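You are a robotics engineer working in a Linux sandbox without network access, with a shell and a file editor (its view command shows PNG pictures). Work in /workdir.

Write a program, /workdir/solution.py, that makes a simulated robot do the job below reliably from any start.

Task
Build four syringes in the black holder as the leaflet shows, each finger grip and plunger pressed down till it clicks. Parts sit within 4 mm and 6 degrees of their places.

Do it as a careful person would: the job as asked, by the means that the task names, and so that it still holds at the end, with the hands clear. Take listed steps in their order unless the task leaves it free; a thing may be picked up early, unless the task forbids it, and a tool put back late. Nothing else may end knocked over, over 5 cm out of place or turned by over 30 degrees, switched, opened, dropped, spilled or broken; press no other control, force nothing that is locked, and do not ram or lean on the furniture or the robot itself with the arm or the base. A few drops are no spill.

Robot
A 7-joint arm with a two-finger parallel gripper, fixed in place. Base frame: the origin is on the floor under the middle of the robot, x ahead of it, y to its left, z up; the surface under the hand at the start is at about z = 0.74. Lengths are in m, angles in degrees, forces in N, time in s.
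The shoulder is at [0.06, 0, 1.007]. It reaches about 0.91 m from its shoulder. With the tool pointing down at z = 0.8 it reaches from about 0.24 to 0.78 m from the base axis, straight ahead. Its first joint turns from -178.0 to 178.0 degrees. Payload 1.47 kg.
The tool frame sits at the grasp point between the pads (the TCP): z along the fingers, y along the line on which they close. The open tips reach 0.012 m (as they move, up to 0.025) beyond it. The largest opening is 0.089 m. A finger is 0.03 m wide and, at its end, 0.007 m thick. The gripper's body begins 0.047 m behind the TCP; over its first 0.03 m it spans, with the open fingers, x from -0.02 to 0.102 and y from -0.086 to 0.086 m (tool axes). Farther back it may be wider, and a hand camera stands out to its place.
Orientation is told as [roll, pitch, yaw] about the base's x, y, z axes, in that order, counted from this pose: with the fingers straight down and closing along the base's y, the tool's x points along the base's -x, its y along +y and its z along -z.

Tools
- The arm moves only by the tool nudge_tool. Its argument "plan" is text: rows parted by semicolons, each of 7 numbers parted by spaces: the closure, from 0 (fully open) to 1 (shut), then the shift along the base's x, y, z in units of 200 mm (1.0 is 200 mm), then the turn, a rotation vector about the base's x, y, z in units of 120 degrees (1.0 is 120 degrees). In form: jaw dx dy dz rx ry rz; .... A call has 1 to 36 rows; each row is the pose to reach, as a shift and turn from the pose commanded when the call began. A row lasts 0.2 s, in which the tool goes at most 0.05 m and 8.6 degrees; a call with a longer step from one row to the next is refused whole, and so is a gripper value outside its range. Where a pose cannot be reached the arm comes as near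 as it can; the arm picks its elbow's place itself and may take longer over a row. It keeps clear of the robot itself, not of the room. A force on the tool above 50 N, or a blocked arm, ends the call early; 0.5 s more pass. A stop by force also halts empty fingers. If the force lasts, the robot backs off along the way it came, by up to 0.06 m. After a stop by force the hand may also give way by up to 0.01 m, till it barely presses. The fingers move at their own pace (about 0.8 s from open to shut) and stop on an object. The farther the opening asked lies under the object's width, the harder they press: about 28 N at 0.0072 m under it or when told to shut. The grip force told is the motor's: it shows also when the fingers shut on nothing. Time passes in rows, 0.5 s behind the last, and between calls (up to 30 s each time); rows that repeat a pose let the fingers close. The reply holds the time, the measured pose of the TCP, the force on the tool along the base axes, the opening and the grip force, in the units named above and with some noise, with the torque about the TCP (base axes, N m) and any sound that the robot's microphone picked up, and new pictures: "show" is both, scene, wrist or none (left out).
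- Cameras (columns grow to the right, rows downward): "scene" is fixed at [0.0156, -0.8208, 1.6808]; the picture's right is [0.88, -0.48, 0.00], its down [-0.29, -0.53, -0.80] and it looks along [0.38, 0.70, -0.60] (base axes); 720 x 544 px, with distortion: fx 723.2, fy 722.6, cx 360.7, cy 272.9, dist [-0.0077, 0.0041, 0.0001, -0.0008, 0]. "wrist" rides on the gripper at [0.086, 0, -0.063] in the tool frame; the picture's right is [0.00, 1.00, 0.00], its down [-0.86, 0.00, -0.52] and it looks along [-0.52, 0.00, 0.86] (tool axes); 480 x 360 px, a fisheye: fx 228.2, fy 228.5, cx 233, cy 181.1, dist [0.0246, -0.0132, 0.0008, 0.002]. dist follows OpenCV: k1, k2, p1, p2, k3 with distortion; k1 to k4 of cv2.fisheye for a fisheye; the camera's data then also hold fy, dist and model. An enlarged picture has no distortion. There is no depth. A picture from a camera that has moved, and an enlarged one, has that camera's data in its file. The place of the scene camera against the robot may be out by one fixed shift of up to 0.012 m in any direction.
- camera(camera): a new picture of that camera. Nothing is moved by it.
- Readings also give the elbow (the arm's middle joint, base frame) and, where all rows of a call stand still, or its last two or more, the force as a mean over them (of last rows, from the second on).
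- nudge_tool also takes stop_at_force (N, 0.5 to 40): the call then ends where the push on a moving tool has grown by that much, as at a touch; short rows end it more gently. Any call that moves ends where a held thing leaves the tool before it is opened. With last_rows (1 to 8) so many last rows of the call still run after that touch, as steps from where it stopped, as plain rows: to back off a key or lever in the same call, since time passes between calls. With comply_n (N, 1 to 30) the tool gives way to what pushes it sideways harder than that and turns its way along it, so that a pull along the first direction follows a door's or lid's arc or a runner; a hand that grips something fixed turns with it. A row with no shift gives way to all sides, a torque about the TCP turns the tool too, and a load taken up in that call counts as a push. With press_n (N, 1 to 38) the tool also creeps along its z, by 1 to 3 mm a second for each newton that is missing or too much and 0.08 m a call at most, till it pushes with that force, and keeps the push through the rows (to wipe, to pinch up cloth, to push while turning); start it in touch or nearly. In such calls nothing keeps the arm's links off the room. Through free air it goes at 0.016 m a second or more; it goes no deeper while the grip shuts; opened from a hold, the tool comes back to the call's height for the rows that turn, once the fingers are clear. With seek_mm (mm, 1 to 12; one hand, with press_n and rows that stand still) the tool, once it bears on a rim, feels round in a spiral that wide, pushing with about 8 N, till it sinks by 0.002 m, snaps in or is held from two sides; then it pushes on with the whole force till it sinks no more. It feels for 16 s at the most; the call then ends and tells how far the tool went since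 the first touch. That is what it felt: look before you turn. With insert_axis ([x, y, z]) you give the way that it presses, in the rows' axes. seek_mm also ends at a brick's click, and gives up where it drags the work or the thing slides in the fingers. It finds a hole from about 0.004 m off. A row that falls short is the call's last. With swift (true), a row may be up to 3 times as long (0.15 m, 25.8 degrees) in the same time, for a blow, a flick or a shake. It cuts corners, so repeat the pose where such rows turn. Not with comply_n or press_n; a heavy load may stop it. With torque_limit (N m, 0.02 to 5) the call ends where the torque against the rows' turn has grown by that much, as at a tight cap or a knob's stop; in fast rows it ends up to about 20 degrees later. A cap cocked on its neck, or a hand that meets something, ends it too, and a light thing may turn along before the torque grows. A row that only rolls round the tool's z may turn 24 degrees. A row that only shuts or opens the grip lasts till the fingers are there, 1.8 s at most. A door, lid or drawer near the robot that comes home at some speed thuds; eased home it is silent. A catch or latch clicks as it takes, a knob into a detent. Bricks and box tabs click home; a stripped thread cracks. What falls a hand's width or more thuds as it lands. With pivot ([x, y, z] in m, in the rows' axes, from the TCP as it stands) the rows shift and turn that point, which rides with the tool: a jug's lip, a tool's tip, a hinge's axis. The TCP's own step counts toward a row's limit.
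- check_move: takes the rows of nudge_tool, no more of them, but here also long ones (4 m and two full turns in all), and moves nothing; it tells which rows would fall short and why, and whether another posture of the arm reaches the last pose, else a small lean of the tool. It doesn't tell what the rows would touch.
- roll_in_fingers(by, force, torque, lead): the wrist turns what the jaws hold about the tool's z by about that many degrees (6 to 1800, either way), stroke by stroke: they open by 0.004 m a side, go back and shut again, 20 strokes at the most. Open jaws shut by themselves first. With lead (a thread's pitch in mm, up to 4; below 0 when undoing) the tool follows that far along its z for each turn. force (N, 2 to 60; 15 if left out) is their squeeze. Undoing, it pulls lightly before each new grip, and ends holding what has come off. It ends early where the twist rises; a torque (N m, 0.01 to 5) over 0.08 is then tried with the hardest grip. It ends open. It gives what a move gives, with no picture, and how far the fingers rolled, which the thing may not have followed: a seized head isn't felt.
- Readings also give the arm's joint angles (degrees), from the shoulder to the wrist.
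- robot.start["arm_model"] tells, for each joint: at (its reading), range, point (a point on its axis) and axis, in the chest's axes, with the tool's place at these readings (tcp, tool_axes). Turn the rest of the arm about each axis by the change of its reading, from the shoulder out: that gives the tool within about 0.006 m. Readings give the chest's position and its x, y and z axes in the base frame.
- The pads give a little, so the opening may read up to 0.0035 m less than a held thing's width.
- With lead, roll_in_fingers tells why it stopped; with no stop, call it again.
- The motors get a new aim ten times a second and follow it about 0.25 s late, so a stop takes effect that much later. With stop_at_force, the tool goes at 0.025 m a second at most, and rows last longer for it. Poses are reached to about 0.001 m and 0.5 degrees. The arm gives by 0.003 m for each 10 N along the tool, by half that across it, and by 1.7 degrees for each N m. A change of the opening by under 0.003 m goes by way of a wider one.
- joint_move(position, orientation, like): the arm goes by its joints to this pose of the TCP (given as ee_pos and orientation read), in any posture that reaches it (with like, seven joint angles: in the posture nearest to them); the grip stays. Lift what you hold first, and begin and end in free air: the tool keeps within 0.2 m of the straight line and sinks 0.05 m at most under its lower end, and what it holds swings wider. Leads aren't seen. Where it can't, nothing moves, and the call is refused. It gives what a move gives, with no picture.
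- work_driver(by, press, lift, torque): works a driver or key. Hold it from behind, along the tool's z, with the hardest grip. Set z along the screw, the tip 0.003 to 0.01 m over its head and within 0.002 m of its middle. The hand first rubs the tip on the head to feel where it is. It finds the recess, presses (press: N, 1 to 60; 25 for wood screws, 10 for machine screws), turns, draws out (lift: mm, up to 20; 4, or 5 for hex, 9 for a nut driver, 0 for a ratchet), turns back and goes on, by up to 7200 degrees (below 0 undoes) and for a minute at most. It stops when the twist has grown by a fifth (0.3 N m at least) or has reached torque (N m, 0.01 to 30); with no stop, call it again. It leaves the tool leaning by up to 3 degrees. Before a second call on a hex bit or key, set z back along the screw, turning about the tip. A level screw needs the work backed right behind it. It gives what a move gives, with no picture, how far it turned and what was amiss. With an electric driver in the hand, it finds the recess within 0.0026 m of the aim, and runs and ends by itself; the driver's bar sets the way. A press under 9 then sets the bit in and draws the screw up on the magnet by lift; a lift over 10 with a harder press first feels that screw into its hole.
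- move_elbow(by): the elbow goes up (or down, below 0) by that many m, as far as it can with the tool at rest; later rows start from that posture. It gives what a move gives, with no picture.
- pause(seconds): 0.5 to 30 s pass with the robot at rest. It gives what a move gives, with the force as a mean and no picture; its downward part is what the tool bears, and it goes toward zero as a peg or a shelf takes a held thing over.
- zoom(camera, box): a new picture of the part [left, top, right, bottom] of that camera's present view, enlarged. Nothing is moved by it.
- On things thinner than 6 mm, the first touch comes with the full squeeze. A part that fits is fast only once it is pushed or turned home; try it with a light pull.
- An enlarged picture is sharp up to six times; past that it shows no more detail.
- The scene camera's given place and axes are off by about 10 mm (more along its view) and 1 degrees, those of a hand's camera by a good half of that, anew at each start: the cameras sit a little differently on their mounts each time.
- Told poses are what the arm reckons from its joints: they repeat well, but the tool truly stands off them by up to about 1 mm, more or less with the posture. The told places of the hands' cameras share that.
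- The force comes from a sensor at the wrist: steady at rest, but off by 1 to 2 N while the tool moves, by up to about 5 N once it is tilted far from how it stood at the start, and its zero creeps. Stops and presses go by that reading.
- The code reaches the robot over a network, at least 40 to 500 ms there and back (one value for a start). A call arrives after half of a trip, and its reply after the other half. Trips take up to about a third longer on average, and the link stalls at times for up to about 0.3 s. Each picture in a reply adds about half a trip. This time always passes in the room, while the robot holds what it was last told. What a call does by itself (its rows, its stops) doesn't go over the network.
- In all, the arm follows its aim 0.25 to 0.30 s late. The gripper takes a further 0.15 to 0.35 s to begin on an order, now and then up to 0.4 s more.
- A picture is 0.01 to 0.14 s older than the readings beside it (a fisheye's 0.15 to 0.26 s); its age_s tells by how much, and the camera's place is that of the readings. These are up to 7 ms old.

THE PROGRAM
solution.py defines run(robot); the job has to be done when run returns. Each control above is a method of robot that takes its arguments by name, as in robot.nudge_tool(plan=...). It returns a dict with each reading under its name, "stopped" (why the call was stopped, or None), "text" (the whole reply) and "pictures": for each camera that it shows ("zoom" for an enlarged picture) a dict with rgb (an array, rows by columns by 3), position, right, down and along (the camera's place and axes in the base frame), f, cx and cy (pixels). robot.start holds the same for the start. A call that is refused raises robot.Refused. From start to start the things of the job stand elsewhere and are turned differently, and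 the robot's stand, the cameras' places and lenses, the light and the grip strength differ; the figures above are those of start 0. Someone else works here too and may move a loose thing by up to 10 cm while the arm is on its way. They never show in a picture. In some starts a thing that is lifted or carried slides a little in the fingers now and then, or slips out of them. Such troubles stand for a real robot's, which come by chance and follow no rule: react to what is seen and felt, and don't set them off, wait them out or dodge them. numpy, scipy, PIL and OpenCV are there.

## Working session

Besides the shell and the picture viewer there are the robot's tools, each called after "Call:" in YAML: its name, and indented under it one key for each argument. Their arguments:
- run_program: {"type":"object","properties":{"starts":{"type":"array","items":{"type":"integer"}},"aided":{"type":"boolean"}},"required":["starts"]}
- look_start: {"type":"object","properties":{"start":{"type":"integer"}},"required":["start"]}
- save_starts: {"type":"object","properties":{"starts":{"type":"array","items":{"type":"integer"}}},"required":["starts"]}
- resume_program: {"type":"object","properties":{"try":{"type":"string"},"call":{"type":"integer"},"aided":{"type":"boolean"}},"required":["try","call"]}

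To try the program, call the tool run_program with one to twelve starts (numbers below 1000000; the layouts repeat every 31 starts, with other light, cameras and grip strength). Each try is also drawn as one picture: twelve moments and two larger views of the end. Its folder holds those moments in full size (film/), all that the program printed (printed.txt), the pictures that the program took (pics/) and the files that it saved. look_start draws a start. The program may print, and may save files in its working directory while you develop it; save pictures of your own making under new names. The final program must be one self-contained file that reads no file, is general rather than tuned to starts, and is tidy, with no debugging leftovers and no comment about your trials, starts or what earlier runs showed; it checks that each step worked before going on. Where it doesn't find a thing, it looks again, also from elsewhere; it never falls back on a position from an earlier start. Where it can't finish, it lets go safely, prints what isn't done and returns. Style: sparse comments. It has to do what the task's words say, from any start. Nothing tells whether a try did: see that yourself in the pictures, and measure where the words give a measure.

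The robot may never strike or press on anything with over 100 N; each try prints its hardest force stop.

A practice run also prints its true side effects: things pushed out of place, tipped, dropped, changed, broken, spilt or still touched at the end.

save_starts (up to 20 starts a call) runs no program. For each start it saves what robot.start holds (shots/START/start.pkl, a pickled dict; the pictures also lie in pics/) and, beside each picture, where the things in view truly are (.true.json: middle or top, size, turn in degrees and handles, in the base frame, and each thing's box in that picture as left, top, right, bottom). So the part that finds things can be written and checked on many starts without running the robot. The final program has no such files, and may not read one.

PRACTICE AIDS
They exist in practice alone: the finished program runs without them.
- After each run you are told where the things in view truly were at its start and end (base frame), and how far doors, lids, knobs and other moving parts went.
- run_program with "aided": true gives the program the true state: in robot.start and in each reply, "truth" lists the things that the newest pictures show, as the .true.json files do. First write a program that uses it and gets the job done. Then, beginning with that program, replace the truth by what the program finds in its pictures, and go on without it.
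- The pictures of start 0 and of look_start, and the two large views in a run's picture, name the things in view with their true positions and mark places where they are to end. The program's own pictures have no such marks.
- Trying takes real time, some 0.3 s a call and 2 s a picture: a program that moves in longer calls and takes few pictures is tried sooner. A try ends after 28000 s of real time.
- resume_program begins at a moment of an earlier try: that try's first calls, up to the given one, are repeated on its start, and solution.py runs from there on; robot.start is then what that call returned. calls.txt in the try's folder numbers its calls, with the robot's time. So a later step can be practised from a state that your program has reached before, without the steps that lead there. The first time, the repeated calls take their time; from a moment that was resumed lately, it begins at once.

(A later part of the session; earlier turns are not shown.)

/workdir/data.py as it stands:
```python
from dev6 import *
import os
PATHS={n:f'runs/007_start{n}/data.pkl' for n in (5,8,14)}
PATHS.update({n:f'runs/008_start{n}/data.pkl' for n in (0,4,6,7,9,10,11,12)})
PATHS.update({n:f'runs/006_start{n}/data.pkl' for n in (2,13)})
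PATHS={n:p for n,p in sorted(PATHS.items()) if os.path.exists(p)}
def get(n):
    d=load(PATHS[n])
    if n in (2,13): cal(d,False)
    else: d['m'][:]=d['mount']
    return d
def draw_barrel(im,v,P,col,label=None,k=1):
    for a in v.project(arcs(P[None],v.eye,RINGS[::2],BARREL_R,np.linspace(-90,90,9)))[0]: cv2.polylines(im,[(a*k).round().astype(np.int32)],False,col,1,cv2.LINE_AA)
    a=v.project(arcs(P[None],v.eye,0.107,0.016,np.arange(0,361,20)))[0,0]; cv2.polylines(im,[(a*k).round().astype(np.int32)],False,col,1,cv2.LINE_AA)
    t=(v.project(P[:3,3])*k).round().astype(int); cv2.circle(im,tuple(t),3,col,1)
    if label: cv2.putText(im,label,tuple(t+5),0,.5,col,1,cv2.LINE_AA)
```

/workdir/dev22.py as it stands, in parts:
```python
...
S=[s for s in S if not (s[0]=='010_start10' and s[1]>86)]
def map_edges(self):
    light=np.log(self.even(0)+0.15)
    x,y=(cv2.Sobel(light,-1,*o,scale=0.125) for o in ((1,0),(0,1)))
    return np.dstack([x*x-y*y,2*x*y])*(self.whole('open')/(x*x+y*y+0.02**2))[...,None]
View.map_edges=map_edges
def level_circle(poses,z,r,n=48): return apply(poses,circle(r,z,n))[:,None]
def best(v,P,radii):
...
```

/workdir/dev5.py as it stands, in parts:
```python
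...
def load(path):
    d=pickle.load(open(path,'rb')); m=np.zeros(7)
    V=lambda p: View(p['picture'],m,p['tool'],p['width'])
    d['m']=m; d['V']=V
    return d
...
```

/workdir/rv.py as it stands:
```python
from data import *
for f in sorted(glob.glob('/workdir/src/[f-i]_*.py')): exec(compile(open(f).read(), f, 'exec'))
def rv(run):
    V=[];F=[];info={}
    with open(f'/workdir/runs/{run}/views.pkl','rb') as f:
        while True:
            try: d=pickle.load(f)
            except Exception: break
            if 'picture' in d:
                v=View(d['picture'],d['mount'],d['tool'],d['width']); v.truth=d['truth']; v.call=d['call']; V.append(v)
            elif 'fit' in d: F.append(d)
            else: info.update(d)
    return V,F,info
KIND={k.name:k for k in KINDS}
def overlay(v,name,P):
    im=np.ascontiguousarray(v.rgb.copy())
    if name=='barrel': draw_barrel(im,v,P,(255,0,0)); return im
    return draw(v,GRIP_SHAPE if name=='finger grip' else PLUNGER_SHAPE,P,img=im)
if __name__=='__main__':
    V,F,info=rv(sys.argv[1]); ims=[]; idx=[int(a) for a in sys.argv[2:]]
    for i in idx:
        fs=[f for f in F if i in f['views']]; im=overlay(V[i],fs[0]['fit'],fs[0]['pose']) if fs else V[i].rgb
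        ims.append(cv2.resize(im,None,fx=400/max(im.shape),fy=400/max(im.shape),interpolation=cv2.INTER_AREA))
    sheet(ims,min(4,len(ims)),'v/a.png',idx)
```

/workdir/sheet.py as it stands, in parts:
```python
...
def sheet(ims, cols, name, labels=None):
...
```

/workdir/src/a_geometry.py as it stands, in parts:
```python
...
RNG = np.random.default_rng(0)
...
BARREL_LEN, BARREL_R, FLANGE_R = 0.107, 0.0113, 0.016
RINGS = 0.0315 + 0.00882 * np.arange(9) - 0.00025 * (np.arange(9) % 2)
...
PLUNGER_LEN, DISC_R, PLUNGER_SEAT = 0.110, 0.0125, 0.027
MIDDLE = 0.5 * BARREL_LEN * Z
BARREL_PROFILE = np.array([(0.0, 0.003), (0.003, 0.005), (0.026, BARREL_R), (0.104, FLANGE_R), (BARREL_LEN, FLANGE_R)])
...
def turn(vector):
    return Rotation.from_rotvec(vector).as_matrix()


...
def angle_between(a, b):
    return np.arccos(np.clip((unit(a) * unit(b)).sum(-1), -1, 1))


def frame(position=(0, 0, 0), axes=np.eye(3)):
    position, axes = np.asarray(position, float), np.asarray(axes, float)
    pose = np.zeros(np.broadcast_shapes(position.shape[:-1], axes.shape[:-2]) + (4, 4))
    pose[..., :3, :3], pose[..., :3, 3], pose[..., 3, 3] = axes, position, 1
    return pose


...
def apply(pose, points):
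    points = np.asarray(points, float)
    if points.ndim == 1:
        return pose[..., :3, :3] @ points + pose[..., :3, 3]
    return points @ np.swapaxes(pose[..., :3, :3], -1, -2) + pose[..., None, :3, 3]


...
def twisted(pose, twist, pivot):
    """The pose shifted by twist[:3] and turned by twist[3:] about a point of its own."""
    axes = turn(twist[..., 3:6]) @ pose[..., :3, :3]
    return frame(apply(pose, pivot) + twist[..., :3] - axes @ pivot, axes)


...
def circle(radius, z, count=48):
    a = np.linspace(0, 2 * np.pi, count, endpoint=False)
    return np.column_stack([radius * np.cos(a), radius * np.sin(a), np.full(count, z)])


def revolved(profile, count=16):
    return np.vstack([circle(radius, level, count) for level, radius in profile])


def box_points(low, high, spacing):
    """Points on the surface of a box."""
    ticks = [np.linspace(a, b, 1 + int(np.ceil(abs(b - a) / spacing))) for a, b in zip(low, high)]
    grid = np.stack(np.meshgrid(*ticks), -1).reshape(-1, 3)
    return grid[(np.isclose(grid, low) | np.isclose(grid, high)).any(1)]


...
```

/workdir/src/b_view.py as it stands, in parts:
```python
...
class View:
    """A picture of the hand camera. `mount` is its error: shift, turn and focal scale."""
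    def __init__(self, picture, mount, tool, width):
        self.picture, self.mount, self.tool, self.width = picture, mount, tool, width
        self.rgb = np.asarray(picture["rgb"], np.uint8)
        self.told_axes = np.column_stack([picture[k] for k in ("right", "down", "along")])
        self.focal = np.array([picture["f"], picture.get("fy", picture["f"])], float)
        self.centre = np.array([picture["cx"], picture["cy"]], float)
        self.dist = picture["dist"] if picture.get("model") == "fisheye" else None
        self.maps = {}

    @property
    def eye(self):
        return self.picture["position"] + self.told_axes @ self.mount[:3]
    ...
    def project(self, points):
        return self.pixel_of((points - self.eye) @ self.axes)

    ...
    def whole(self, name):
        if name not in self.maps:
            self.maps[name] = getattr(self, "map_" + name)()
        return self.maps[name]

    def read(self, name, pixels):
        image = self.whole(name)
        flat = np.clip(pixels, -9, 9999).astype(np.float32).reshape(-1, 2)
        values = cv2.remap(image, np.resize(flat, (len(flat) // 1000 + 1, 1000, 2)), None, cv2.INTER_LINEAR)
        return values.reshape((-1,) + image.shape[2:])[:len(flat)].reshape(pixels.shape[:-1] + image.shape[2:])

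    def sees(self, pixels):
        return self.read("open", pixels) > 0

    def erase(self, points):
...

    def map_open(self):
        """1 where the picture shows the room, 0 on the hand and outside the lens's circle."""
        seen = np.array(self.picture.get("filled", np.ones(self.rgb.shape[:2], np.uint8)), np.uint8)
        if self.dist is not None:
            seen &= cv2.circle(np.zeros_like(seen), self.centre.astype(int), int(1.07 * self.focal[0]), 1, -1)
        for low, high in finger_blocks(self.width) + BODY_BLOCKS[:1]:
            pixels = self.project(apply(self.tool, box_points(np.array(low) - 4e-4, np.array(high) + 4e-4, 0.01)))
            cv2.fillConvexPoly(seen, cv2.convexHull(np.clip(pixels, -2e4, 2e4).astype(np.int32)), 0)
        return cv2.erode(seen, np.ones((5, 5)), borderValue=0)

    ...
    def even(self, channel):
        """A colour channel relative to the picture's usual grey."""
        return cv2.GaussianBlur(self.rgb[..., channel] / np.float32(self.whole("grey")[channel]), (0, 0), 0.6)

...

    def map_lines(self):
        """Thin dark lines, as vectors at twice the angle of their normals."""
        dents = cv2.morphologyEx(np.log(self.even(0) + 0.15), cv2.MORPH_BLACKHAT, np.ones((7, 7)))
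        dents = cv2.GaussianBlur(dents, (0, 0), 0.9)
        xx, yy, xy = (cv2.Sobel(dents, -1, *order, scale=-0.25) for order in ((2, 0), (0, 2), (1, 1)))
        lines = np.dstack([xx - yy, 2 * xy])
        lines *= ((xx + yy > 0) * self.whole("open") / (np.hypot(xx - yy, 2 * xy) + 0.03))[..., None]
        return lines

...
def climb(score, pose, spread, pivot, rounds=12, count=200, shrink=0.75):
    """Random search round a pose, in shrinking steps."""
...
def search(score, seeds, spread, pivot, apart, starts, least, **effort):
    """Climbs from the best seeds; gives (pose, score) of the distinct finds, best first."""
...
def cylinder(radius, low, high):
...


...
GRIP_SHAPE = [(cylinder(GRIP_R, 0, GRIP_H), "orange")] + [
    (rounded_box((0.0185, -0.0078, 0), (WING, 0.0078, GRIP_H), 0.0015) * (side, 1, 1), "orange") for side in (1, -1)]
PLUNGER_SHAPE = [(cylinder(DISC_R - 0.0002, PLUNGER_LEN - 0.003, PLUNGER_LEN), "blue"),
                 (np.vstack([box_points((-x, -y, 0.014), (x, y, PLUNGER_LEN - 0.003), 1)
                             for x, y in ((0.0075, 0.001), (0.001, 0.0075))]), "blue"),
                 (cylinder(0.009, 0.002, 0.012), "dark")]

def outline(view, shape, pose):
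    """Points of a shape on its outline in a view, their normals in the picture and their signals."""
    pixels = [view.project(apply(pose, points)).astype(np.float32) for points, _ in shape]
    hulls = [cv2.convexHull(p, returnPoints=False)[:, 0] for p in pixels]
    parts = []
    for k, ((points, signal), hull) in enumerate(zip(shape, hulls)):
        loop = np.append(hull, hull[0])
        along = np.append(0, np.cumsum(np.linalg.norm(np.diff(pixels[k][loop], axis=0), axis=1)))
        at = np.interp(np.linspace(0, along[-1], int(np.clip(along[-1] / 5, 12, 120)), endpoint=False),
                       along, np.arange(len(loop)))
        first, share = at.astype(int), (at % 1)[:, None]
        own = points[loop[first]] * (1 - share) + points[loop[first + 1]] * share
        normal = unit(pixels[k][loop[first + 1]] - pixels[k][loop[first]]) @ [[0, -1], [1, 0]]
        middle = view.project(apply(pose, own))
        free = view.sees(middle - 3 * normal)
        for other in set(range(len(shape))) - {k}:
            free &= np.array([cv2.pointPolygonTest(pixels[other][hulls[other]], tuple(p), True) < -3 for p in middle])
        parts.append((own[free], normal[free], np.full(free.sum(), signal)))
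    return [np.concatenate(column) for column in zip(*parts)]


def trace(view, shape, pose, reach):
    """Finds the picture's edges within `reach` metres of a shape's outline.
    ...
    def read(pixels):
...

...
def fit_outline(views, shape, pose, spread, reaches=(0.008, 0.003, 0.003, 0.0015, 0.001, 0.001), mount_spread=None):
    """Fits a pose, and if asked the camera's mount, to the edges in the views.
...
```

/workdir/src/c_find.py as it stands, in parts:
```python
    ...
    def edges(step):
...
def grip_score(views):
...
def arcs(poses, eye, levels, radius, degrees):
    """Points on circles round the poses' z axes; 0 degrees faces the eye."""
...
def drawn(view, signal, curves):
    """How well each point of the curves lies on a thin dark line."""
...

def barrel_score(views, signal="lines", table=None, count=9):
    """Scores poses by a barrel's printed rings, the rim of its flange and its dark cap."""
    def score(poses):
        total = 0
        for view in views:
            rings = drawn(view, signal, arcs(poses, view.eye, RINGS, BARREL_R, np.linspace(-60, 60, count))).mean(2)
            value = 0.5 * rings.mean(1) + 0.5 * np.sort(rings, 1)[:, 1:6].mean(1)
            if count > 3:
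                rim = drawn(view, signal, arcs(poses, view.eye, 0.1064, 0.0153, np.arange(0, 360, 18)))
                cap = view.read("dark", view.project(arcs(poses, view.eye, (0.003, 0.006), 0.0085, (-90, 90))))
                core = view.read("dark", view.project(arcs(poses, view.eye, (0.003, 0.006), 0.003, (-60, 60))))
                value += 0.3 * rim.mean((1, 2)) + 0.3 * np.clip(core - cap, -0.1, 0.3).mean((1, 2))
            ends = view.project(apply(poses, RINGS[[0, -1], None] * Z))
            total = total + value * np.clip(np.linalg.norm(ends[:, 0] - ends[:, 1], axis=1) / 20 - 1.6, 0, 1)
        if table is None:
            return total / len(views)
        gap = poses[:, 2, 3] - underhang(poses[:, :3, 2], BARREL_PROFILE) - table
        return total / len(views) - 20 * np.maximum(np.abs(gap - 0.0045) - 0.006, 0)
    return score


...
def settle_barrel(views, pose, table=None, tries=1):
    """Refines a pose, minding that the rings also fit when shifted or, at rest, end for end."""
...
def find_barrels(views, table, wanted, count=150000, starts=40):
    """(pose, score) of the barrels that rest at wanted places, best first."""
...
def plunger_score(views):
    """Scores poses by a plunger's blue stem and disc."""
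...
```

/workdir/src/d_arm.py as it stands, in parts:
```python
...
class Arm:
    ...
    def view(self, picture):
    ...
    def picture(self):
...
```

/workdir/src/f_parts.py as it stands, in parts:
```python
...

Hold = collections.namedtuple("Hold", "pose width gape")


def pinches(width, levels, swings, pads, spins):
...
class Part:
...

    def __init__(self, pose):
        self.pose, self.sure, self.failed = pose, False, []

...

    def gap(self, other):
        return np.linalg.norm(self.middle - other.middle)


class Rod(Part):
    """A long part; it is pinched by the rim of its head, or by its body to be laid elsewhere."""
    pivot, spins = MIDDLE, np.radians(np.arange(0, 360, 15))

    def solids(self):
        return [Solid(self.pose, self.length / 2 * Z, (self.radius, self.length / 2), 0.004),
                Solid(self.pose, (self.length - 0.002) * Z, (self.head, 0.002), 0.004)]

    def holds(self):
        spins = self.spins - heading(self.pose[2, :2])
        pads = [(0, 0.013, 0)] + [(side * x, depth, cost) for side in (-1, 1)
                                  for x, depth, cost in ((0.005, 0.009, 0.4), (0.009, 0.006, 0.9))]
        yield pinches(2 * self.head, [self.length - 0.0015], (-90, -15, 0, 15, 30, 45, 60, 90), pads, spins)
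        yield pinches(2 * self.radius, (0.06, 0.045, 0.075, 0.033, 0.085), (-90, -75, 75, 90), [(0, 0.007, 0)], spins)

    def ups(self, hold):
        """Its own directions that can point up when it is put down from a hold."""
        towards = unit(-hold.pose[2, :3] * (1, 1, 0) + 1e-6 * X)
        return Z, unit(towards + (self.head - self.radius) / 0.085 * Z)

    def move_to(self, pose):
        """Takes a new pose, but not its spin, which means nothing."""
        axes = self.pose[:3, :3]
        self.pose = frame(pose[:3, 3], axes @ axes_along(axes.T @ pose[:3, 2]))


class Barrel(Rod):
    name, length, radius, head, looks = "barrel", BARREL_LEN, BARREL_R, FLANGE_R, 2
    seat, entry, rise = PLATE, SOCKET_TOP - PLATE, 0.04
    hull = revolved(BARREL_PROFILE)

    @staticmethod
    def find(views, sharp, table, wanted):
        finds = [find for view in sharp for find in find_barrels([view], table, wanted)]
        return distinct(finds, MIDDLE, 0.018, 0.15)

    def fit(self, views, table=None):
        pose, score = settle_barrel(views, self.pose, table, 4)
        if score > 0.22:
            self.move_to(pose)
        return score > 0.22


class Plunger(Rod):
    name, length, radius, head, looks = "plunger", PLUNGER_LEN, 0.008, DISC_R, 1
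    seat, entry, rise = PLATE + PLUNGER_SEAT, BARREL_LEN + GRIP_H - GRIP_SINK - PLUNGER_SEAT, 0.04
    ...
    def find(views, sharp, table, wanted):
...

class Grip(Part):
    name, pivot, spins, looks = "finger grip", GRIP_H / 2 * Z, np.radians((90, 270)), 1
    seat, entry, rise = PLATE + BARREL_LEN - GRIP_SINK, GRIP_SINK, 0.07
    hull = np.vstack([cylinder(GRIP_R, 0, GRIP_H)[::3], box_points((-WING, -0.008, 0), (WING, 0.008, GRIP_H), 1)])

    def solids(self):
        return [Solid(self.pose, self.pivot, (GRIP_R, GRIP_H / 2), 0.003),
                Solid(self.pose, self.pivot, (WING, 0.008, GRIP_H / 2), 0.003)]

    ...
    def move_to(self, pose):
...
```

```bash
cd /workdir && cp -r src src_v1 && python3 - <<'E'
import re
def sub(path,old,new,count=1):
    s=open(path).read(); assert old in s,(path,old); open(path,'w').write(s.replace(old,new,count))
p='src/b_view.py'
sub(p,'''        self.maps = {}

    @property
    def eye''','''        self.maps, self.mask = {}, "open"

    @property
    def eye''')
sub(p,'''        return self.read("open", pixels) > 0
''','''        return self.read(self.mask, pixels) > 0
''')
sub(p,'''    def map_open(self):
        """1 where the picture shows the room, 0 on the hand and outside the lens's circle."""
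        seen = np.array(self.picture.get("filled", np.ones(self.rgb.shape[:2], np.uint8)), np.uint8)
        if self.dist is not None:
            seen &= cv2.circle(np.zeros_like(seen), self.centre.astype(int), int(1.07 * self.focal[0]), 1, -1)
        for low''','''    def map_filled(self):
        filled = np.array(self.picture.get("filled", np.ones(self.rgb.shape[:2], np.uint8)), np.uint8)
        if self.dist is not None:
            filled &= cv2.circle(np.zeros_like(filled), self.centre.astype(int), int(1.07 * self.focal[0]), 1, -1)
        return filled

    def map_open(self):
        """1 where the picture shows the room, 0 on the hand and outside the lens's circle."""
        seen = self.map_filled()
        for low''')
sub(p,'''    def map_lines(self):''','''    def map_edges(self):
        """Edges, as vectors at twice the angle of their normals."""
        x, y = (cv2.Sobel(np.log(self.even(0) + 0.15), -1, *order, scale=0.125) for order in ((1, 0), (0, 1)))
        return np.dstack([x * x - y * y, 2 * x * y]) * (self.whole("open") / (x * x + y * y + 0.0004))[..., None]

    def map_lines(self):''')
sub(p,'''"""Thin dark lines, as vectors at twice the angle of their normals."""''','''"""Thin dark lines, told like the edges."""''')
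p='src/f_parts.py'
sub(p,'''    def gap(self, other):
        return np.linalg.norm(self.middle - other.middle)
''','''    def gap(self, other):
        return np.linalg.norm(self.middle - other.middle)

    def others(self, views, table, guesses):
        """Poses from which to start afresh when the last one fits badly."""
        if guesses is None:
            guesses = twisted(self.pose, RNG.normal(size=(4000, 6)) * LOOSE, self.pivot)
        return search(self.rough(views), guesses, LOOSE / 3, self.pivot, 0.004, 4, 0, rounds=8, count=100)

    def fit(self, views, table=None, guesses=None):
        """Measures the part anew; tells whether it is there."""
        finds = [self.refined(views, self.pose, table)]
        if finds[0][1] < self.plain:
            finds += [self.refined(views, pose, table) for pose, _ in self.others(views, table, guesses)]
        pose, quality = max(finds, key=lambda find: find[1])
        if quality > self.faint:
            self.move_to(pose)
        return quality > self.faint
''')
sub(p,'''    def fit(self, views, table=None):
        pose, score = settle_barrel(views, self.pose, table, 4)
        if score > 0.22:
            self.move_to(pose)
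        return score > 0.22
''','''    @staticmethod
    def rough(views):
        return barrel_score(views, "wide_lines")

    def others(self, views, table, guesses):
        if table is None:
            return super().others(views, table, guesses)
        return find_barrels(views, table, lambda places: np.linalg.norm((places - self.middle)[:, :2], axis=1) < 0.035,
                            40000, 10)

    @staticmethod
    def refined(views, pose, table):
        return settle_barrel(views, pose, table, 4)
''')
sub(p,'''    hull = revolved(BARREL_PROFILE)
''','''    hull = revolved(BARREL_PROFILE)
    faint, plain = 0.25, 0.62
''')
s=open(p).read()
a=s.index('    def fit(self, views, table=None):\n        racked'); b=s.index('class Grip(Part)')
s=s[:a]+'''    rough = staticmethod(plunger_score)

    @staticmethod
    def refined(views, pose, table):
        racked = table is not None and pose[2, 2] > 0.98
        spread = np.array((0.006, 0.006, 0.002, 0.02, 0.02, 0.5) if racked else (0.006,) * 3 + (0.12, 0.12, 0.5))
        return max((fit_outline(views, PLUNGER_SHAPE[:2 if racked else 3], pose @ frame(axes=turn(spin * Z)), spread)
                    for spin in (0, 0.5, 1)), key=lambda fit: fit[1])


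'''+s[b:]
a=s.index('    def fit(self, views, table=None):\n        pose = climb(grip'); b=s.index('KINDS =')
s=s[:a]+'''    rough = staticmethod(grip_score)

    @staticmethod
    def refined(views, pose, table):
        return fit_outline(views, GRIP_SHAPE, pose, np.array((0.006,) * 3 + (0.1, 0.1, 0.2)))


'''+s[b:]
s=s.replace('''    def __init__(self, pose):
        self.pose, self.sure''','''    faint, plain = 0.6, 0.9

    def __init__(self, pose):
        self.pose, self.sure''').replace('''Hold = collections.namedtuple("Hold", "pose width gape")
''','''Hold = collections.namedtuple("Hold", "pose width gape")
LOOSE = np.array((0.005,) * 3 + (0.12,) * 3)
''')
open(p,'w').write(s)
E
cat > dev25.py <<'E'
# refit recorded fits; usage: kind mode(hand/one/two) perturb runs...
from rv import *
import re
kind,mode,pert=sys.argv[1],sys.argv[2],float(sys.argv[3]); kind={'b':'barrel','g':'finger grip','p':'plunger'}[kind]
TN={'barrel':'glass barrel'}.get(kind,kind); MID={'barrel':0.0535,'finger grip':0.005,'plunger':0.055}[kind]
E=[];t0=time.time()
def slid(tool,pose,n,k=1.0):
    pinch=tool@frame(0.012*Z)
    return pinch@twisted(frame(),RNG.normal(size=(n,6))*k*(0.005,0.0005,0.005,0.05,0.2,0.1),0*Z)@np.linalg.inv(pinch)@pose
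for run in sys.argv[4:]:
    V,F,info=rv(run)
    for f in F:
        if f['fit']!=kind: continue
        vs=[V[i] for i in f['views']]; v=vs[0]; P=f['pose']; loc=np.linalg.inv(v.tool)@P; mid=apply(P,MID*Z)
        T=[t for t in v.truth if t['name']==TN]
        if not T: continue
        t=min(T,key=lambda t:np.linalg.norm(t['centre']-mid)); e0=np.linalg.norm(t['centre']-mid)
        if e0>0.03: continue
        near=np.abs(apply(loc,KIND[kind].hull)[:,1]).max()<v.width/2+0.03 and np.linalg.norm(apply(loc,MID*Z))<0.13
        m='two' if len(vs)>1 else 'hand' if f['table'] is None and np.linalg.norm(apply(loc,MID*Z))<0.09 else 'mouth' if f['table'] is None else 'near' if near else 'one'
        if m!=mode: continue
        if m in('hand','near'): v.mask='filled'
        p=KIND[kind](P)
        if m=='hand':
            if pert: p.pose=slid(v.tool,P,1,pert)[0]
            ok=p.fit(vs,None,slid(v.tool,p.pose,5000))
        else:
            if pert: p.pose=twisted(P,RNG.normal(size=6)*LOOSE*pert*(1,1,.3,.2,.2,1),p.pivot)
            ok=p.fit(vs,f['table'])
        q=p.refined(vs,p.pose,f['table'])[1]
        e=(apply(p.pose,MID*Z)-t['centre'])*1000; dt=np.degrees(angle_between(p.pose[:3,2],Z))-t['tilt']; E.append((np.linalg.norm(e),abs(dt),q))
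        if not ok or np.linalg.norm(e)>3 or abs(dt)>2.5: print(run[9:],f['views'],ok,'q %.2f'%q,e.round(),'dt %.1f'%dt,'was %.0f'%(e0*1000))
        for v in vs: v.maps.clear()
E=np.array(E); print(kind,mode,len(E),'median',np.median(E,0).round(2),'q10',np.percentile(E[:,2],[0,5,10]).round(2),'s/fit %.2f'%((time.time()-t0)/len(E)))
E
R=$(ls runs | grep -E "^010"); nproc; (python3 dev25.py p hand 0 $R > v/1.txt & python3 dev25.py p near 0 $R > v/2.txt & python3 dev25.py g hand 0 $R > v/3.txt & python3 dev25.py b two 0 $R > v/4.txt; wait); cat v/[1-4].txt
```

```text
2
14 [86] True q 0.85 [-6.  7. -5.] dt 7.4 was 2
2 [100] True q 0.92 [-5.  2. -2.] dt 2.9 was 9
2 [102] True q 0.94 [-4. -2. -0.] dt 1.0 was 18
2 [103] True q 0.87 [ 8. -8. -5.] dt -1.3 was 23
2 [104] True q 0.76 [-11. -10. -19.] dt 8.7 was 23
2 [105] True q 0.79 [-11. -12.  -6.] dt -2.7 was 22
2 [106] True q 0.85 [  5. -19.  -6.] dt 6.4 was 17
2 [107] True q 0.86 [-11.  -7.  -5.] dt -4.5 was 15
2 [108] True q 0.82 [ -3. -12.  -6.] dt -6.0 was 15
5 [86] True q 0.94 [-3.  0.  1.] dt 2.8 was 1
plunger hand 42 median [1.59 0.51 0.98] q10 [0.76 0.82 0.85] s/fit 0.59
0 [85] True q 0.83 [-0.  3. -1.] dt 2.4 was 2
0 [90] True q 0.90 [-2.  4. -1.] dt 3.3 was 1
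0 [91] True q 0.84 [-4.  9. -2.] dt 8.0 was 1
14 [76] True q 0.88 [-0. -3. -1.] dt 3.5 was 1
14 [79] True q 0.76 [ 3.  9. -3.] dt 5.1 was 6
2 [95] True q 0.82 [-3.  8. -2.] dt 7.8 was 1
4 [110] True q 0.80 [-1. -7. -2.] dt 4.9 was 1
5 [76] True q 0.86 [ 1. -3.  0.] dt 3.9 was 0
5 [78] True q 0.85 [-1.  2.  3.] dt 4.3 was 1
5 [79] True q 0.70 [-2.  9. -1.] dt 6.7 was 1
6 [97] True q 0.79 [-6. 10. -3.] dt 9.3 was 1
6 [99] True q 0.91 [-4.  7. -0.] dt 9.4 was 1
6 [100] True q 0.86 [-6. 10. -6.] dt 6.9 was 3
6 [102] True q 0.94 [-2.  3. -2.] dt 2.8 was 1
6 [103] True q 0.83 [-6.  9. -3.] dt 8.3 was 1
7 [89] True q 0.80 [-2.  7.  2.] dt 9.8 was 2
7 [90] True q 0.67 [-2. 12. -1.] dt 9.8 was 2
7 [95] True q 0.89 [-1. -8. -3.] dt 4.8 was 1
7 [96] True q 0.75 [ -0. -14.  -3.] dt 8.7 was 1
9 [81] True q 0.79 [ 1. -9. -2.] dt 5.9 was 2
plunger near 64 median [1.91 0.75 0.9 ] q10 [0.67 0.76 0.8 ] s/fit 0.48
0 [74] True q 0.66 [-2. -3.  2.] dt 1.1 was 2
0 [78] False q 0.50 [-1. -0.  5.] dt -11.6 was 5
10 [77] True q 0.84 [-0. -3. -1.] dt 0.6 was 3
10 [92] True q 0.75 [-0. -4. -1.] dt -0.2 was 3
10 [94] True q 0.69 [-1. -4. -1.] dt 0.1 was 3
10 [95] True q 0.72 [-0. -4. -2.] dt -0.3 was 3
14 [67] True q 0.87 [ 1.  3. -1.] dt 1.4 was 2
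5 [61] True q 0.84 [-1. -1. -1.] dt -3.0 was 1
6 [86] True q 0.85 [2. 1. 2.] dt 3.5 was 2
9 [73] False q 0.46 [-1. -0. -0.] dt -10.8 was 1
9 [74] False q 0.48 [-1. -0. -0.] dt -10.8 was 1
finger grip hand 62 median [1.49 0.52 0.86] q10 [0.46 0.66 0.74] s/fit 0.31
barrel two 44 median [1.35 0.16 0.8 ] q10 [0.55 0.64 0.7 ] s/fit 1.75
```

```bash
cd /workdir && grep -n "def draw(" -A12 dev*.py | head -20; cat > dev26.py <<'E'
from rv import *
ims=[];lab=[]
for a in sys.argv[1:]:
    n,i=a.split(':'); i=int(i); V,F,info=rv(n if '_' in n else f'010_start{n}'); v=V[i]; v.mask='filled'
    f=[f for f in F if i in f['views']][0]; k=KIND[f['fit']]; P,q=k.refined([v],f['pose'],f['table'])
    ims.append(cv2.resize(overlay(v,f['fit'],P),(400,400),interpolation=cv2.INTER_AREA)); lab.append(a+' %.2f'%q)
sheet(ims,4,'v/a.png',lab)
E
python3 dev26.py 9:73 0:78 5:61 6:86 7:90 7:96 14:86 2:104
```

```text
dev5.py:7:def draw(view,shape,pose,reach=0.002,img=None):
dev5.py-8-    im=np.ascontiguousarray(view.rgb.astype(np.uint8)) if img is None else img
dev5.py-9-    own,normal,edge,found=trace(view,shape,pose,reach)
dev5.py-10-    for p in view.project(apply(pose,own)): cv2.circle(im,tuple(np.round(p).astype(int)),1,(0,255,0),-1)
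dev5.py-11-    for p,f in zip(edge,found):
dev5.py-12-        if f: cv2.circle(im,tuple(np.round(p).astype(int)),1,(255,0,0),-1)
dev5.py-13-    return im
dev5.py-14-if __name__=='__main__':
dev5.py-15-    ims=[]
dev5.py-16-    for n in (2,13):
dev5.py-17-        d=load(f'runs/006_start{n}/data.pkl'); d['m'][:]=d['mount']
dev5.py-18-        for p in d['cal']: ims.append(draw(d['V'](p),HOLDER_SHAPE,d['holder']))
dev5.py-19-        ims.append(ims[-1]*0)
```

View /workdir/v/a.png

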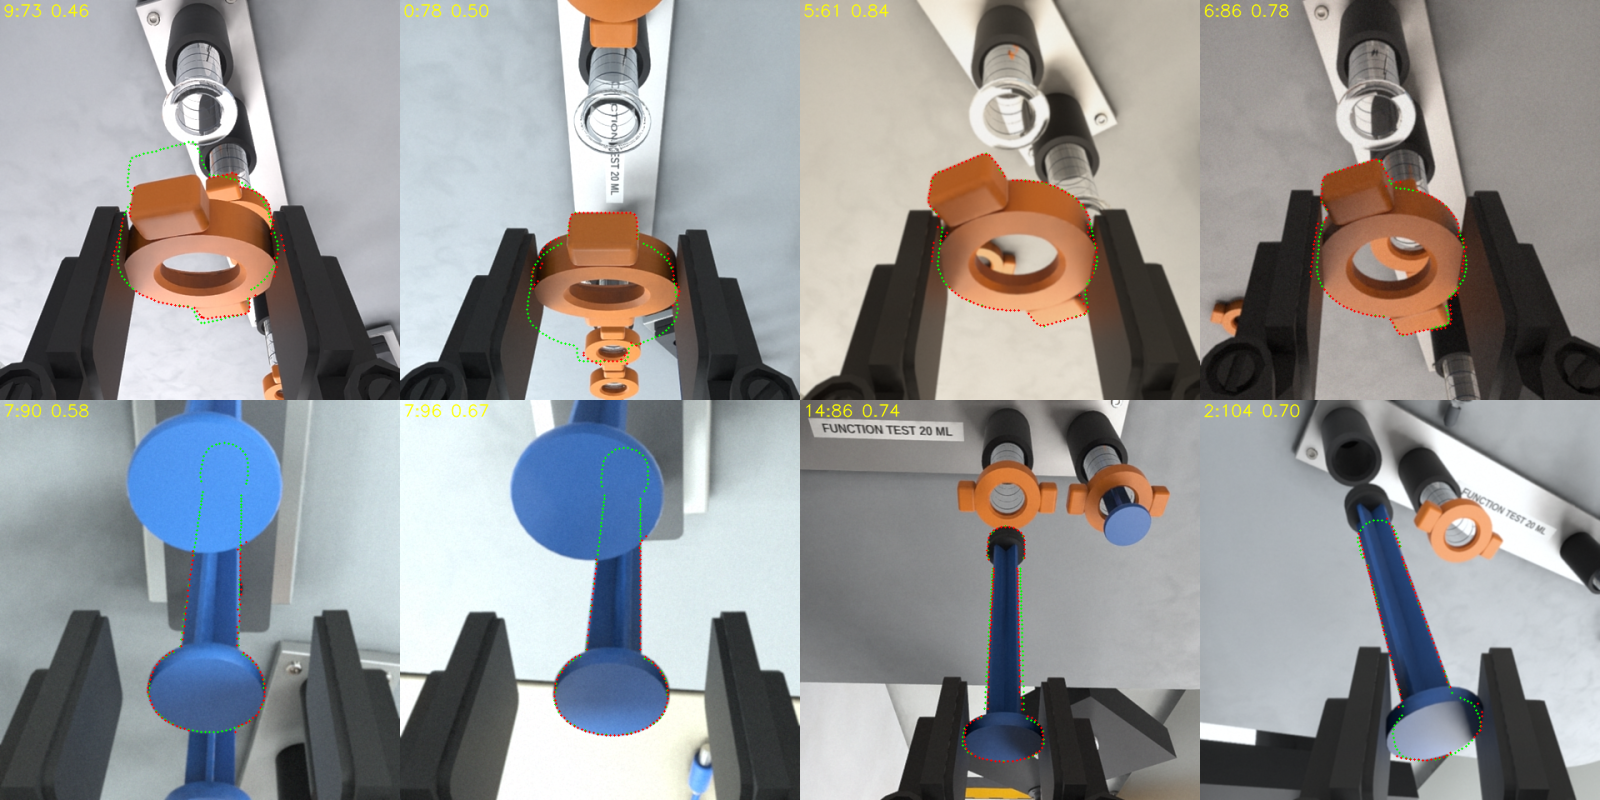

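```bash
cd /workdir && cat > dev27.py <<'E'
from rv import *
D=[]
for run in [r for r in sorted(os.listdir('runs')) if r.startswith('010')]:
    V,F,info=rv(run)
    for f in F:
        if f['fit']=='plunger' and f['table'] is None:
            v=V[f['views'][0]]; t=min([t for t in v.truth if t['name']=='plunger'],key=lambda t:np.linalg.norm(t['centre']-apply(f['pose'],0.055*Z)))
            if t['tilt']<3 and not (run=='010_start2' and f['views'][0]>99): v.mask='filled'; v.yaw=t['yaw']; D.append((run[9:],f['views'][0],v,frame(np.array(t['centre'])-0.055*Z,turn(np.radians(t['yaw'])*Z)),t))
pickle.dump([(r,i,dict(picture=v.picture,mount=v.mount,tool=v.tool,width=v.width),P,t) for r,i,v,P,t in D],open('pl.pkl','wb'))
ims=[]
for r,i,v,P,t in D[::4][:8]:
    c=v.project(apply(P,0.012*Z)); s=v.focal[0]/np.linalg.norm(apply(P,0.01*Z)-v.eye)*0.018
    M=np.array([[100/s,0,100-c[0]*100/s],[0,100/s,100-c[1]*100/s]]); im=cv2.warpAffine(v.rgb,M,(200,200),flags=cv2.INTER_CUBIC); ims.append((255*(im/255)**0.6).astype(np.uint8))
sheet(ims,8,'v/a.png',[t['yaw'] for *_,t in D[::4][:8]]); print(len(D))
E
python3 dev27.py; cat > dev28.py <<'E'
from rv import *
D=[(r,i,View(d['picture'],d['mount'],d['tool'],d['width']),P,t) for r,i,d,P,t in pickle.load(open('pl.pkl','rb'))]
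def shape(dr=12.3,sw=7.5,st=1,pr=9,p0=2,p1=12):
    return [(cylinder(dr/1e3,0.107,0.11),'blue'),(np.vstack([box_points((-x,-y,0.014),(x,y,0.107),1) for x,y in ((sw/1e3,st/1e3),(st/1e3,sw/1e3))]),'blue'),(cylinder(pr/1e3,p0/1e3,p1/1e3),'dark')]
def test(**k):
    S=shape(**k); E=[];R=[]
    for r,i,v,P,t in D:
        v.mask='filled'
        Q,q=fit_outline([v],S,P,np.array((0.006,)*3+(0.12,0.12,0.1)))
        own,normal,edge,found=trace(v,S,Q,0.0015); pts=apply(Q,own); e=((edge-v.project(pts))*normal).sum(1)*np.linalg.norm(pts-v.eye,axis=1)/v.focal[0]*1000
        side=np.abs(normal[:,0])>0.8; disc=own[:,2]>0.1069; pis=own[:,2]<0.0135; stem=~disc&~pis
        R.append([np.median(e[m&found]) if (m&found).sum()>2 else np.nan for m in (disc&side,disc&~side,stem&side&(own[:,2]>0.06),stem&side&(own[:,2]<0.06),pis&side,pis&~side)])
        loc=np.linalg.inv(v.tool); E.append([*((apply(loc,apply(Q,0.055*Z))-apply(loc,np.array(t['centre'])))*1000),np.degrees(np.arctan2(-(loc@Q)[0,2],-(loc@Q)[2,2])-np.arctan2(-(loc@P)[0,2],-(loc@P)[2,2])),q])
    print(k,'resid',np.nanmean(R,0).round(2),'err',np.mean(E,0).round(2),np.std(E,0).round(2))
if __name__=='__main__':
  test(); test(dr=12.5); test(dr=12.5,sw=7,pr=9.3); test(dr=12.5,sw=7.5,st=.6,pr=9.3)
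E
python3 dev28.py
```

```text
31
{} resid [-0.11  0.03 -0.7  -0.59  0.21  0.03] err [-0.76 -0.18  0.27  0.77  0.82] [0.66 0.87 0.68 0.56 0.12]
{'dr': 12.5} resid [-0.14  0.03 -0.6  -0.55  0.23  0.05] err [-1.5  -0.17  1.18  1.15  0.84] [0.68 0.88 0.72 0.52 0.1 ]
{'dr': 12.5, 'sw': 7, 'pr': 9.3} resid [-0.12  0.08 -0.12 -0.16 -0.01  0.04] err [-1.96 -0.17  1.58  1.12  0.98] [0.65 0.87 0.67 0.59 0.03]
{'dr': 12.5, 'sw': 7.5, 'st': 0.6, 'pr': 9.3} resid [-0.1   0.06 -0.39 -0.37 -0.02  0.01] err [-1.95 -0.18  1.53  1.14  0.93] [0.7  0.88 0.65 0.62 0.07]
```

View /workdir/v/a.png

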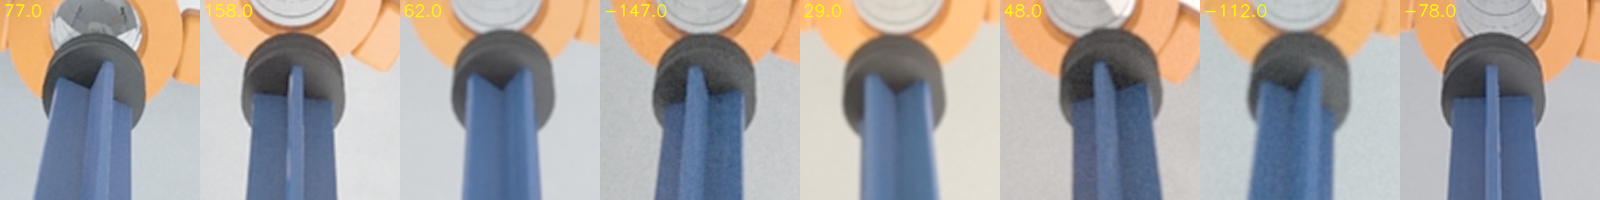

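```bash
cd /workdir && python3 - <<'E'
from dev28 import *
for k in (dict(dr=12.2,sw=6.8,pr=9.25),dict(dr=12.2,sw=6.8,pr=9.25,p0=1),dict(dr=12.2,sw=6.8,pr=9.25,p0=0.3),dict(dr=12.1,sw=6.8,pr=9.25,p0=1),dict(dr=12.3,sw=6.8,pr=9.25,p0=0.3),dict(dr=12.2,sw=6.8,pr=9.25,p0=3)): test(**k)
E
```

```text
{'dr': 12.2, 'sw': 6.8, 'pr': 9.25} resid [-0.06  0.07 -0.07 -0.09 -0.03  0.02] err [-0.79 -0.17  0.14  0.54  0.99] [0.62 0.83 0.57 0.56 0.02]
{'dr': 12.2, 'sw': 6.8, 'pr': 9.25, 'p0': 1} resid [-0.06  0.06 -0.07 -0.08 -0.03  0.01] err [-0.99 -0.17  0.16  0.32  0.99] [0.63 0.84 0.59 0.54 0.02]
{'dr': 12.2, 'sw': 6.8, 'pr': 9.25, 'p0': 0.3} resid [-0.06  0.05 -0.06 -0.07 -0.01  0.  ] err [-1.12 -0.17  0.17  0.16  0.99] [0.62 0.84 0.59 0.52 0.02]
{'dr': 12.1, 'sw': 6.8, 'pr': 9.25, 'p0': 1} resid [-0.03  0.06 -0.08 -0.09 -0.04  0.02] err [-0.69 -0.17 -0.23  0.15  0.99] [0.64 0.83 0.56 0.54 0.02]
{'dr': 12.3, 'sw': 6.8, 'pr': 9.25, 'p0': 0.3} resid [-0.09  0.04 -0.04 -0.06 -0.   -0.  ] err [-1.42 -0.17  0.55  0.32  0.99] [0.61 0.85 0.62 0.52 0.02]
{'dr': 12.2, 'sw': 6.8, 'pr': 9.25, 'p0': 3} resid [-0.06  0.08 -0.08 -0.11 -0.02  0.07] err [-0.58 -0.16  0.09  0.74  0.99] [0.61 0.83 0.54 0.57 0.02]
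```

```bash
cd /workdir && python3 - <<'E'
def sub(path,old,new,count=1):
    s=open(path).read(); assert old in s,(path,old); open(path,'w').write(s.replace(old,new,count))
p='src/b_view.py'
s=open(p).read(); a=s.index('PLUNGER_SHAPE ='); b=s.index('def outline(')
s=s[:a]+'''PLUNGER_SHAPE, PLUNGER_HEAD = (
    [(cylinder(DISC_R - 0.0004, PLUNGER_LEN - 0.003, PLUNGER_LEN), "blue"),
     (np.vstack([box_points((-x, -y, foot), (x, y, PLUNGER_LEN - 0.003), 1)
                 for x, y in ((0.0068, 0.001), (0.001, 0.0068))]), "blue")] for foot in (0.014, 0.07))
PLUNGER_SHAPE.append((cylinder(0.00925, 0.001, 0.012), "dark"))


'''+s[b:]
open(p,'w').write(s)
p='src/f_parts.py'
s=open(p).read()
a=s.index('    def others(self, views, table, guesses):\n        """Poses'); b=s.index('class Rod(Part)')
s=s[:a]+'''    def fit(self, views, table=None, guesses=()):
        """Measures the part anew, from other guesses too if need be; tells whether it is there."""
        finds = [self.refined(views, self.pose, table)]
        if finds[0][1] < self.plain:
            finds += [self.refined(views, pose, table) for pose in (*guesses, *self.nearby(views, table))]
        pose, quality = max(finds, key=lambda find: find[1])
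        if quality > self.faint:
            self.move_to(pose)
        return quality > self.faint


'''+s[b:]
a=s.index('    @staticmethod\n    def rough(views):'); b=s.index('    @staticmethod\n    def refined(views, pose, table):\n        return settle')
s=s[:a]+'''    def nearby(self, views, table):
        def near(places):
            return np.linalg.norm((places - self.middle)[:, :2], axis=1) < 0.035
        return [] if table is None else [pose for pose, _ in find_barrels(views, table, near, 40000, 10)]

'''+s[b:]
a=s.index('    rough = staticmethod(plunger_score)'); b=s.index('class Grip(Part)')
s=s[:a]+'''    def nearby(self, views, table):
        return [climb(plunger_score(views), self.pose, self.freedom(table) * 0.7, MIDDLE, 6, 100)[0]]

    def racked(self, table):
        return table is not None and self.pose[2, 2] > 0.98

    def freedom(self, table):
        return np.array((0.006, 0.006, 0.002, 0.005, 0.005, 0.5) if self.racked(table) else (0.006,) * 3 + (0.12, 0.12, 0.5))

    def refined(self, views, pose, table):
        shape = PLUNGER_HEAD if self.racked(table) else PLUNGER_SHAPE
        return max((fit_outline(views, shape, pose @ frame(axes=turn(spin * Z)), self.freedom(table))
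                    for spin in (0, 0.5, 1)), key=lambda fit: fit[1])


'''+s[b:]
s=s.replace('''    rough = staticmethod(grip_score)
''','''    def nearby(self, views, table):
        return [climb(grip_score(views), self.pose, (0.004, 0.004, 0.001, 0, 0, 0.4), self.pivot, 6, 100)[0]]
''').replace('LOOSE = np.array((0.005,) * 3 + (0.12,) * 3)\n','')
open(p,'w').write(s)
s=open('dev25.py').read()
s=s.replace("if m in('hand','near'): v.mask='filled'","if m in('hand','near') and os.environ.get('UN'): v.mask='filled'")
s=s.replace("ok=p.fit(vs,None,slid(v.tool,p.pose,5000))","pinch=v.tool@frame(0.014*Z); ok=p.fit(vs,None,[pinch@frame(axes=turn(np.radians(a)))@np.linalg.inv(pinch)@p.pose for a in [(0,s,0) for s in (-24,-16,-8,8,16,24)]+[(-9,0,0),(9,0,0)]])")
s=s.replace("*LOOSE*","*np.array((0.005,)*3+(0.12,)*3)*")
open('dev25.py','w').write(s)
E
R=$(ls runs | grep -E "^010"); (python3 dev25.py p hand 0 $R > v/1.txt & UN=1 python3 dev25.py p hand 0 $R > v/2.txt ; wait;  python3 dev25.py p near 0 $R > v/3.txt & UN=1 python3 dev25.py p near 0 $R > v/4.txt; wait; python3 dev25.py g hand 0 $R > v/5.txt &  python3 dev25.py p one 0 $R > v/6.txt; wait); cat v/[1-6].txt
```

```text
2 [100] True q 0.99 [-5.  2. -1.] dt 3.3 was 9
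2 [101] True q 0.92 [-2. -1. -2.] dt -2.0 was 9
2 [102] True q 0.79 [-13.  -5.  -9.] dt 0.1 was 18
2 [103] True q 0.77 [  6.  -7. -10.] dt 3.4 was 23
2 [104] True q 0.79 [ -6.  -7. -11.] dt 4.3 was 23
2 [105] True q 0.78 [-5. -6. -9.] dt 3.1 was 22
2 [106] True q 0.89 [ 2. -5. -2.] dt -2.4 was 17
2 [107] True q 0.88 [-2. -2. -1.] dt 2.7 was 15
2 [108] True q 0.86 [-1. -3. -3.] dt 1.7 was 15
2 [109] True q 0.88 [ 4. -7. -5.] dt 4.8 was 11
2 [110] True q 0.93 [ 4. -5. -3.] dt -3.7 was 9
plunger hand 42 median [1.79 0.57 0.98] q10 [0.77 0.79 0.86] s/fit 0.33
2 [100] True q 0.95 [-4.  2. -1.] dt 3.4 was 9
2 [102] True q 0.84 [-10.  -5.  -2.] dt 2.9 was 18
2 [103] True q 0.86 [ 8. -8. -4.] dt -1.1 was 23
2 [104] True q 0.77 [ -6.  -6. -10.] dt 3.9 was 23
2 [105] True q 0.77 [-5. -6. -9.] dt 3.1 was 22
2 [108] True q 0.84 [-2. -8. -4.] dt -4.2 was 15
2 [110] True q 1.00 [ 2. -2. -1.] dt -1.1 was 9
plunger hand 42 median [1.33 0.33 1.  ] q10 [0.77 0.84 0.87] s/fit 0.30
14 [79] True q 0.88 [ 1.  4. -1.] dt 2.1 was 6
plunger near 64 median [1.34 0.38 0.86] q10 [0.76 0.78 0.79] s/fit 0.17
14 [79] True q 0.88 [ 1.  4. -1.] dt 2.1 was 6
plunger near 64 median [1.34 0.39 0.86] q10 [0.76 0.78 0.79] s/fit 0.17
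10 [89] True q 0.92 [-0. -3. -1.] dt 0.9 was 2
10 [94] True q 0.92 [-0. -3. -1.] dt -0.6 was 3
10 [95] True q 0.89 [-1. -5. -3.] dt 0.3 was 3
finger grip hand 62 median [1.49 0.58 0.92] q10 [0.68 0.72 0.83] s/fit 0.15
6 [93] True q 0.84 [ 2. -3. -2.] dt 0.5 was 2
plunger one 32 median [1.28 0.33 0.89] q10 [0.78 0.85 0.88] s/fit 0.14
```

```bash
cd /workdir && R=$(ls runs | grep -E "^010" | grep -v start2); (python3 dev25.py p hand 0.7 $R > v/1.txt & UN=1 python3 dev25.py p hand 0.7 $R > v/2.txt ; wait;  python3 dev25.py g hand 0.7 $R > v/3.txt & python3 dev25.py b hand 0.7 $R > v/4.txt; wait; python3 dev25.py g one 1 $R > v/5.txt &  python3 dev25.py p one 1 $R > v/6.txt; wait;python3 dev25.py b two 1.5 $R > v/7.txt &  python3 dev25.py b near 0.4 $R > v/8.txt; wait); cat v/[1-8].txt
```

```text
6 [104] True q 1.00 [-2. -1. -3.] dt 1.9 was 6
7 [91] True q 0.97 [4. 0. 3.] dt 3.2 was 2
plunger hand 28 median [1.6  0.32 0.99] q10 [0.95 0.97 0.97] s/fit 0.42
plunger hand 28 median [1.34 0.29 1.  ] q10 [0.96 0.97 0.98] s/fit 0.48
0 [75] True q 0.66 [-2. -3.  3.] dt 1.0 was 1
10 [92] True q 0.92 [-1. -4. -2.] dt 2.3 was 3
10 [95] True q 0.79 [-0. -3. -1.] dt -0.1 was 3
14 [42] True q 0.98 [ 1. -0.  3.] dt 3.0 was 2
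5 [61] True q 0.96 [-0. -1. -1.] dt -2.6 was 1
finger grip hand 56 median [1.68 0.65 0.93] q10 [0.66 0.72 0.83] s/fit 0.16
0 [41] True q 0.78 [ 0.  1. -9.] dt 0.2 was 2
0 [47] True q 0.83 [2. 1. 3.] dt 0.4 was 1
13 [44] True q 0.86 [ 1. -1. -7.] dt -0.0 was 2
14 [51] True q 0.60 [-1.  1. -3.] dt 0.3 was 1
4 [41] True q 0.72 [-2.  0. -4.] dt 1.4 was 1
4 [47] True q 0.56 [-2.  0. -3.] dt 0.1 was 1
9 [47] True q 0.79 [ 1. -2.  3.] dt 0.8 was 1
barrel hand 38 median [1.8  0.31 0.76] q10 [0.53 0.57 0.59] s/fit 1.70
4 [53] False q 0.17 [11.  8.  0.] dt 1.1 was 1
7 [52] True q 1.00 [-0.  1.  3.] dt 1.0 was 2
finger grip one 37 median [1.67 1.2  1.  ] q10 [0.17 0.98 0.99] s/fit 0.07
0 [81] True q 0.84 [ 3.  2. -2.] dt 1.9 was 1
14 [72] True q 0.78 [ 4.  5. -4.] dt 1.7 was 2
14 [74] True q 0.81 [ 4.  3. -3.] dt 1.0 was 3
4 [85] True q 0.89 [ 0. -3. -2.] dt 1.3 was 2
4 [88] True q 0.89 [-2. -3.  1.] dt 2.9 was 0
6 [93] True q 0.83 [ 3. -6. -4.] dt 2.1 was 2
7 [87] True q 0.88 [-4. -3. -1.] dt 1.7 was 2
7 [88] True q 0.91 [-3. -2. -0.] dt 1.4 was 2
9 [76] True q 0.88 [ 2. -0.  0.] dt 2.8 was 0
plunger one 28 median [1.97 1.39 0.88] q10 [0.78 0.8  0.81] s/fit 0.16
barrel two 40 median [1.41 0.16 0.81] q10 [0.55 0.66 0.72] s/fit 1.76
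13 [40] True q 0.96 [ 1. -2. -4.] dt 1.4 was 1
14 [52] True q 0.89 [-1.  3.  2.] dt -0.6 was 3
4 [45] True q 0.29 [-2. -3.  2.] dt 1.1 was 2
5 [40] True q 0.77 [-1.  2.  3.] dt 0.1 was 3
5 [42] True q 0.30 [ -5. -11.  10.] dt 18.5 was 2
6 [45] True q 0.33 [-0. -4. 11.] dt 178.6 was 1
7 [42] True q 0.78 [-2. -2.  2.] dt 0.6 was 2
7 [49] True q 0.79 [-2.  1.  3.] dt 0.4 was 4
barrel near 77 median [1.77 0.26 0.81] q10 [0.29 0.44 0.62] s/fit 0.74
```

```bash
cd /workdir && python3 - <<'E'
def sub(path,old,new,count=1):
    s=open(path).read(); assert old in s,(path,old); open(path,'w').write(s.replace(old,new,count))
p='src/c_find.py'
sub(p,'''            ends = view.project(apply(poses, RINGS[[0, -1], None] * Z))
            total = total + value * np.clip(np.linalg.norm(ends[:, 0] - ends[:, 1], axis=1) / 20 - 1.6, 0, 1)
''','''            ends = view.project(apply(poses, RINGS[[0, -1], None] * Z))
            total = total + value * np.clip(np.linalg.norm(ends[:, 0] - ends[:, 1], axis=1) / 20 - 1.6, 0, 1)
            if signal == "lines":
                total = total + 0.5 * flange_score(view, poses)
''')
sub(p,'''def barrel_score(views''','''def flange_score(view, poses):
    """How well the rim and the bore of a barrel's flange lie on edges."""
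    def fit(radius):
        return drawn(view, "edges", arcs(poses, view.eye, BARREL_LEN - 0.001, radius, np.arange(0, 360, 12))).mean((1, 2))
    return (fit(0.0158) + fit(0.0098) - fit(0.0175) - fit(0.0075)) / 2


def barrel_score(views''')
E
R=$(ls runs | grep -E "^010" | grep -v start2); (python3 dev25.py b hand 0.7 $R > v/1.txt & python3 dev25.py b near 0.4 $R > v/2.txt; wait;  python3 dev25.py b two 1.5 $R > v/3.txt & python3 dev25.py b one 0 $R > v/4.txt; wait); cat v/[1-4].txt; python3 dev26.py 4:45 5:42 6:45 14:49
```

```text
14 [51] True q 0.70 [-1.  1. -4.] dt 0.4 was 1
6 [47] True q 0.76 [ 0. -3. -5.] dt 1.5 was 2
7 [44] True q 0.71 [1. 3. 2.] dt 0.6 was 1
7 [50] True q 0.84 [0. 2. 3.] dt -0.2 was 3
9 [44] True q 0.87 [2. 1. 4.] dt 1.4 was 1
barrel hand 38 median [1.63 0.39 0.86] q10 [0.63 0.67 0.7 ] s/fit 2.68
10 [39] True q 1.00 [-1. -3. -4.] dt 1.0 was 2
10 [40] True q 0.96 [1. 1. 5.] dt 1.2 was 2
14 [50] True q 0.92 [-1.  2. -4.] dt 0.8 was 1
14 [52] True q 0.92 [-1.  3.  2.] dt -0.7 was 3
4 [39] True q 0.72 [ 3. -0.  9.] dt 1.3 was 1
5 [40] True q 0.89 [-1.  2.  3.] dt 0.2 was 3
5 [45] True q 0.64 [-1. -3. 10.] dt 1.6 was 2
7 [42] True q 0.83 [-2. -2.  3.] dt 0.8 was 2
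7 [49] True q 0.84 [-2.  1.  3.] dt 0.3 was 4
barrel near 77 median [1.87 0.25 0.96] q10 [0.55 0.65 0.79] s/fit 1.02
barrel two 40 median [1.43 0.24 0.9 ] q10 [0.64 0.72 0.74] s/fit 2.32
numpy/_core/fromnumeric.py:3860: RuntimeWarning: Mean of empty slice.
  return _methods._mean(a, axis=axis, dtype=dtype,
numpy/_core/_methods.py:144: RuntimeWarning: invalid value encountered in scalar divide
  ret = ret.dtype.type(ret / rcount)
Traceback (most recent call last):
  File "/workdir/dev25.py", line 34, in <module>
    E=np.array(E); print(kind,mode,len(E),'median',np.median(E,0).round(2),'q10',np.percentile(E[:,2],[0,5,10]).round(2),'s/fit %.2f'%((time.time()-t0)/len(E)))
                                                                                               ~^^^^^
IndexError: too many indices for array: array is 1-dimensional, but 2 were indexed
```

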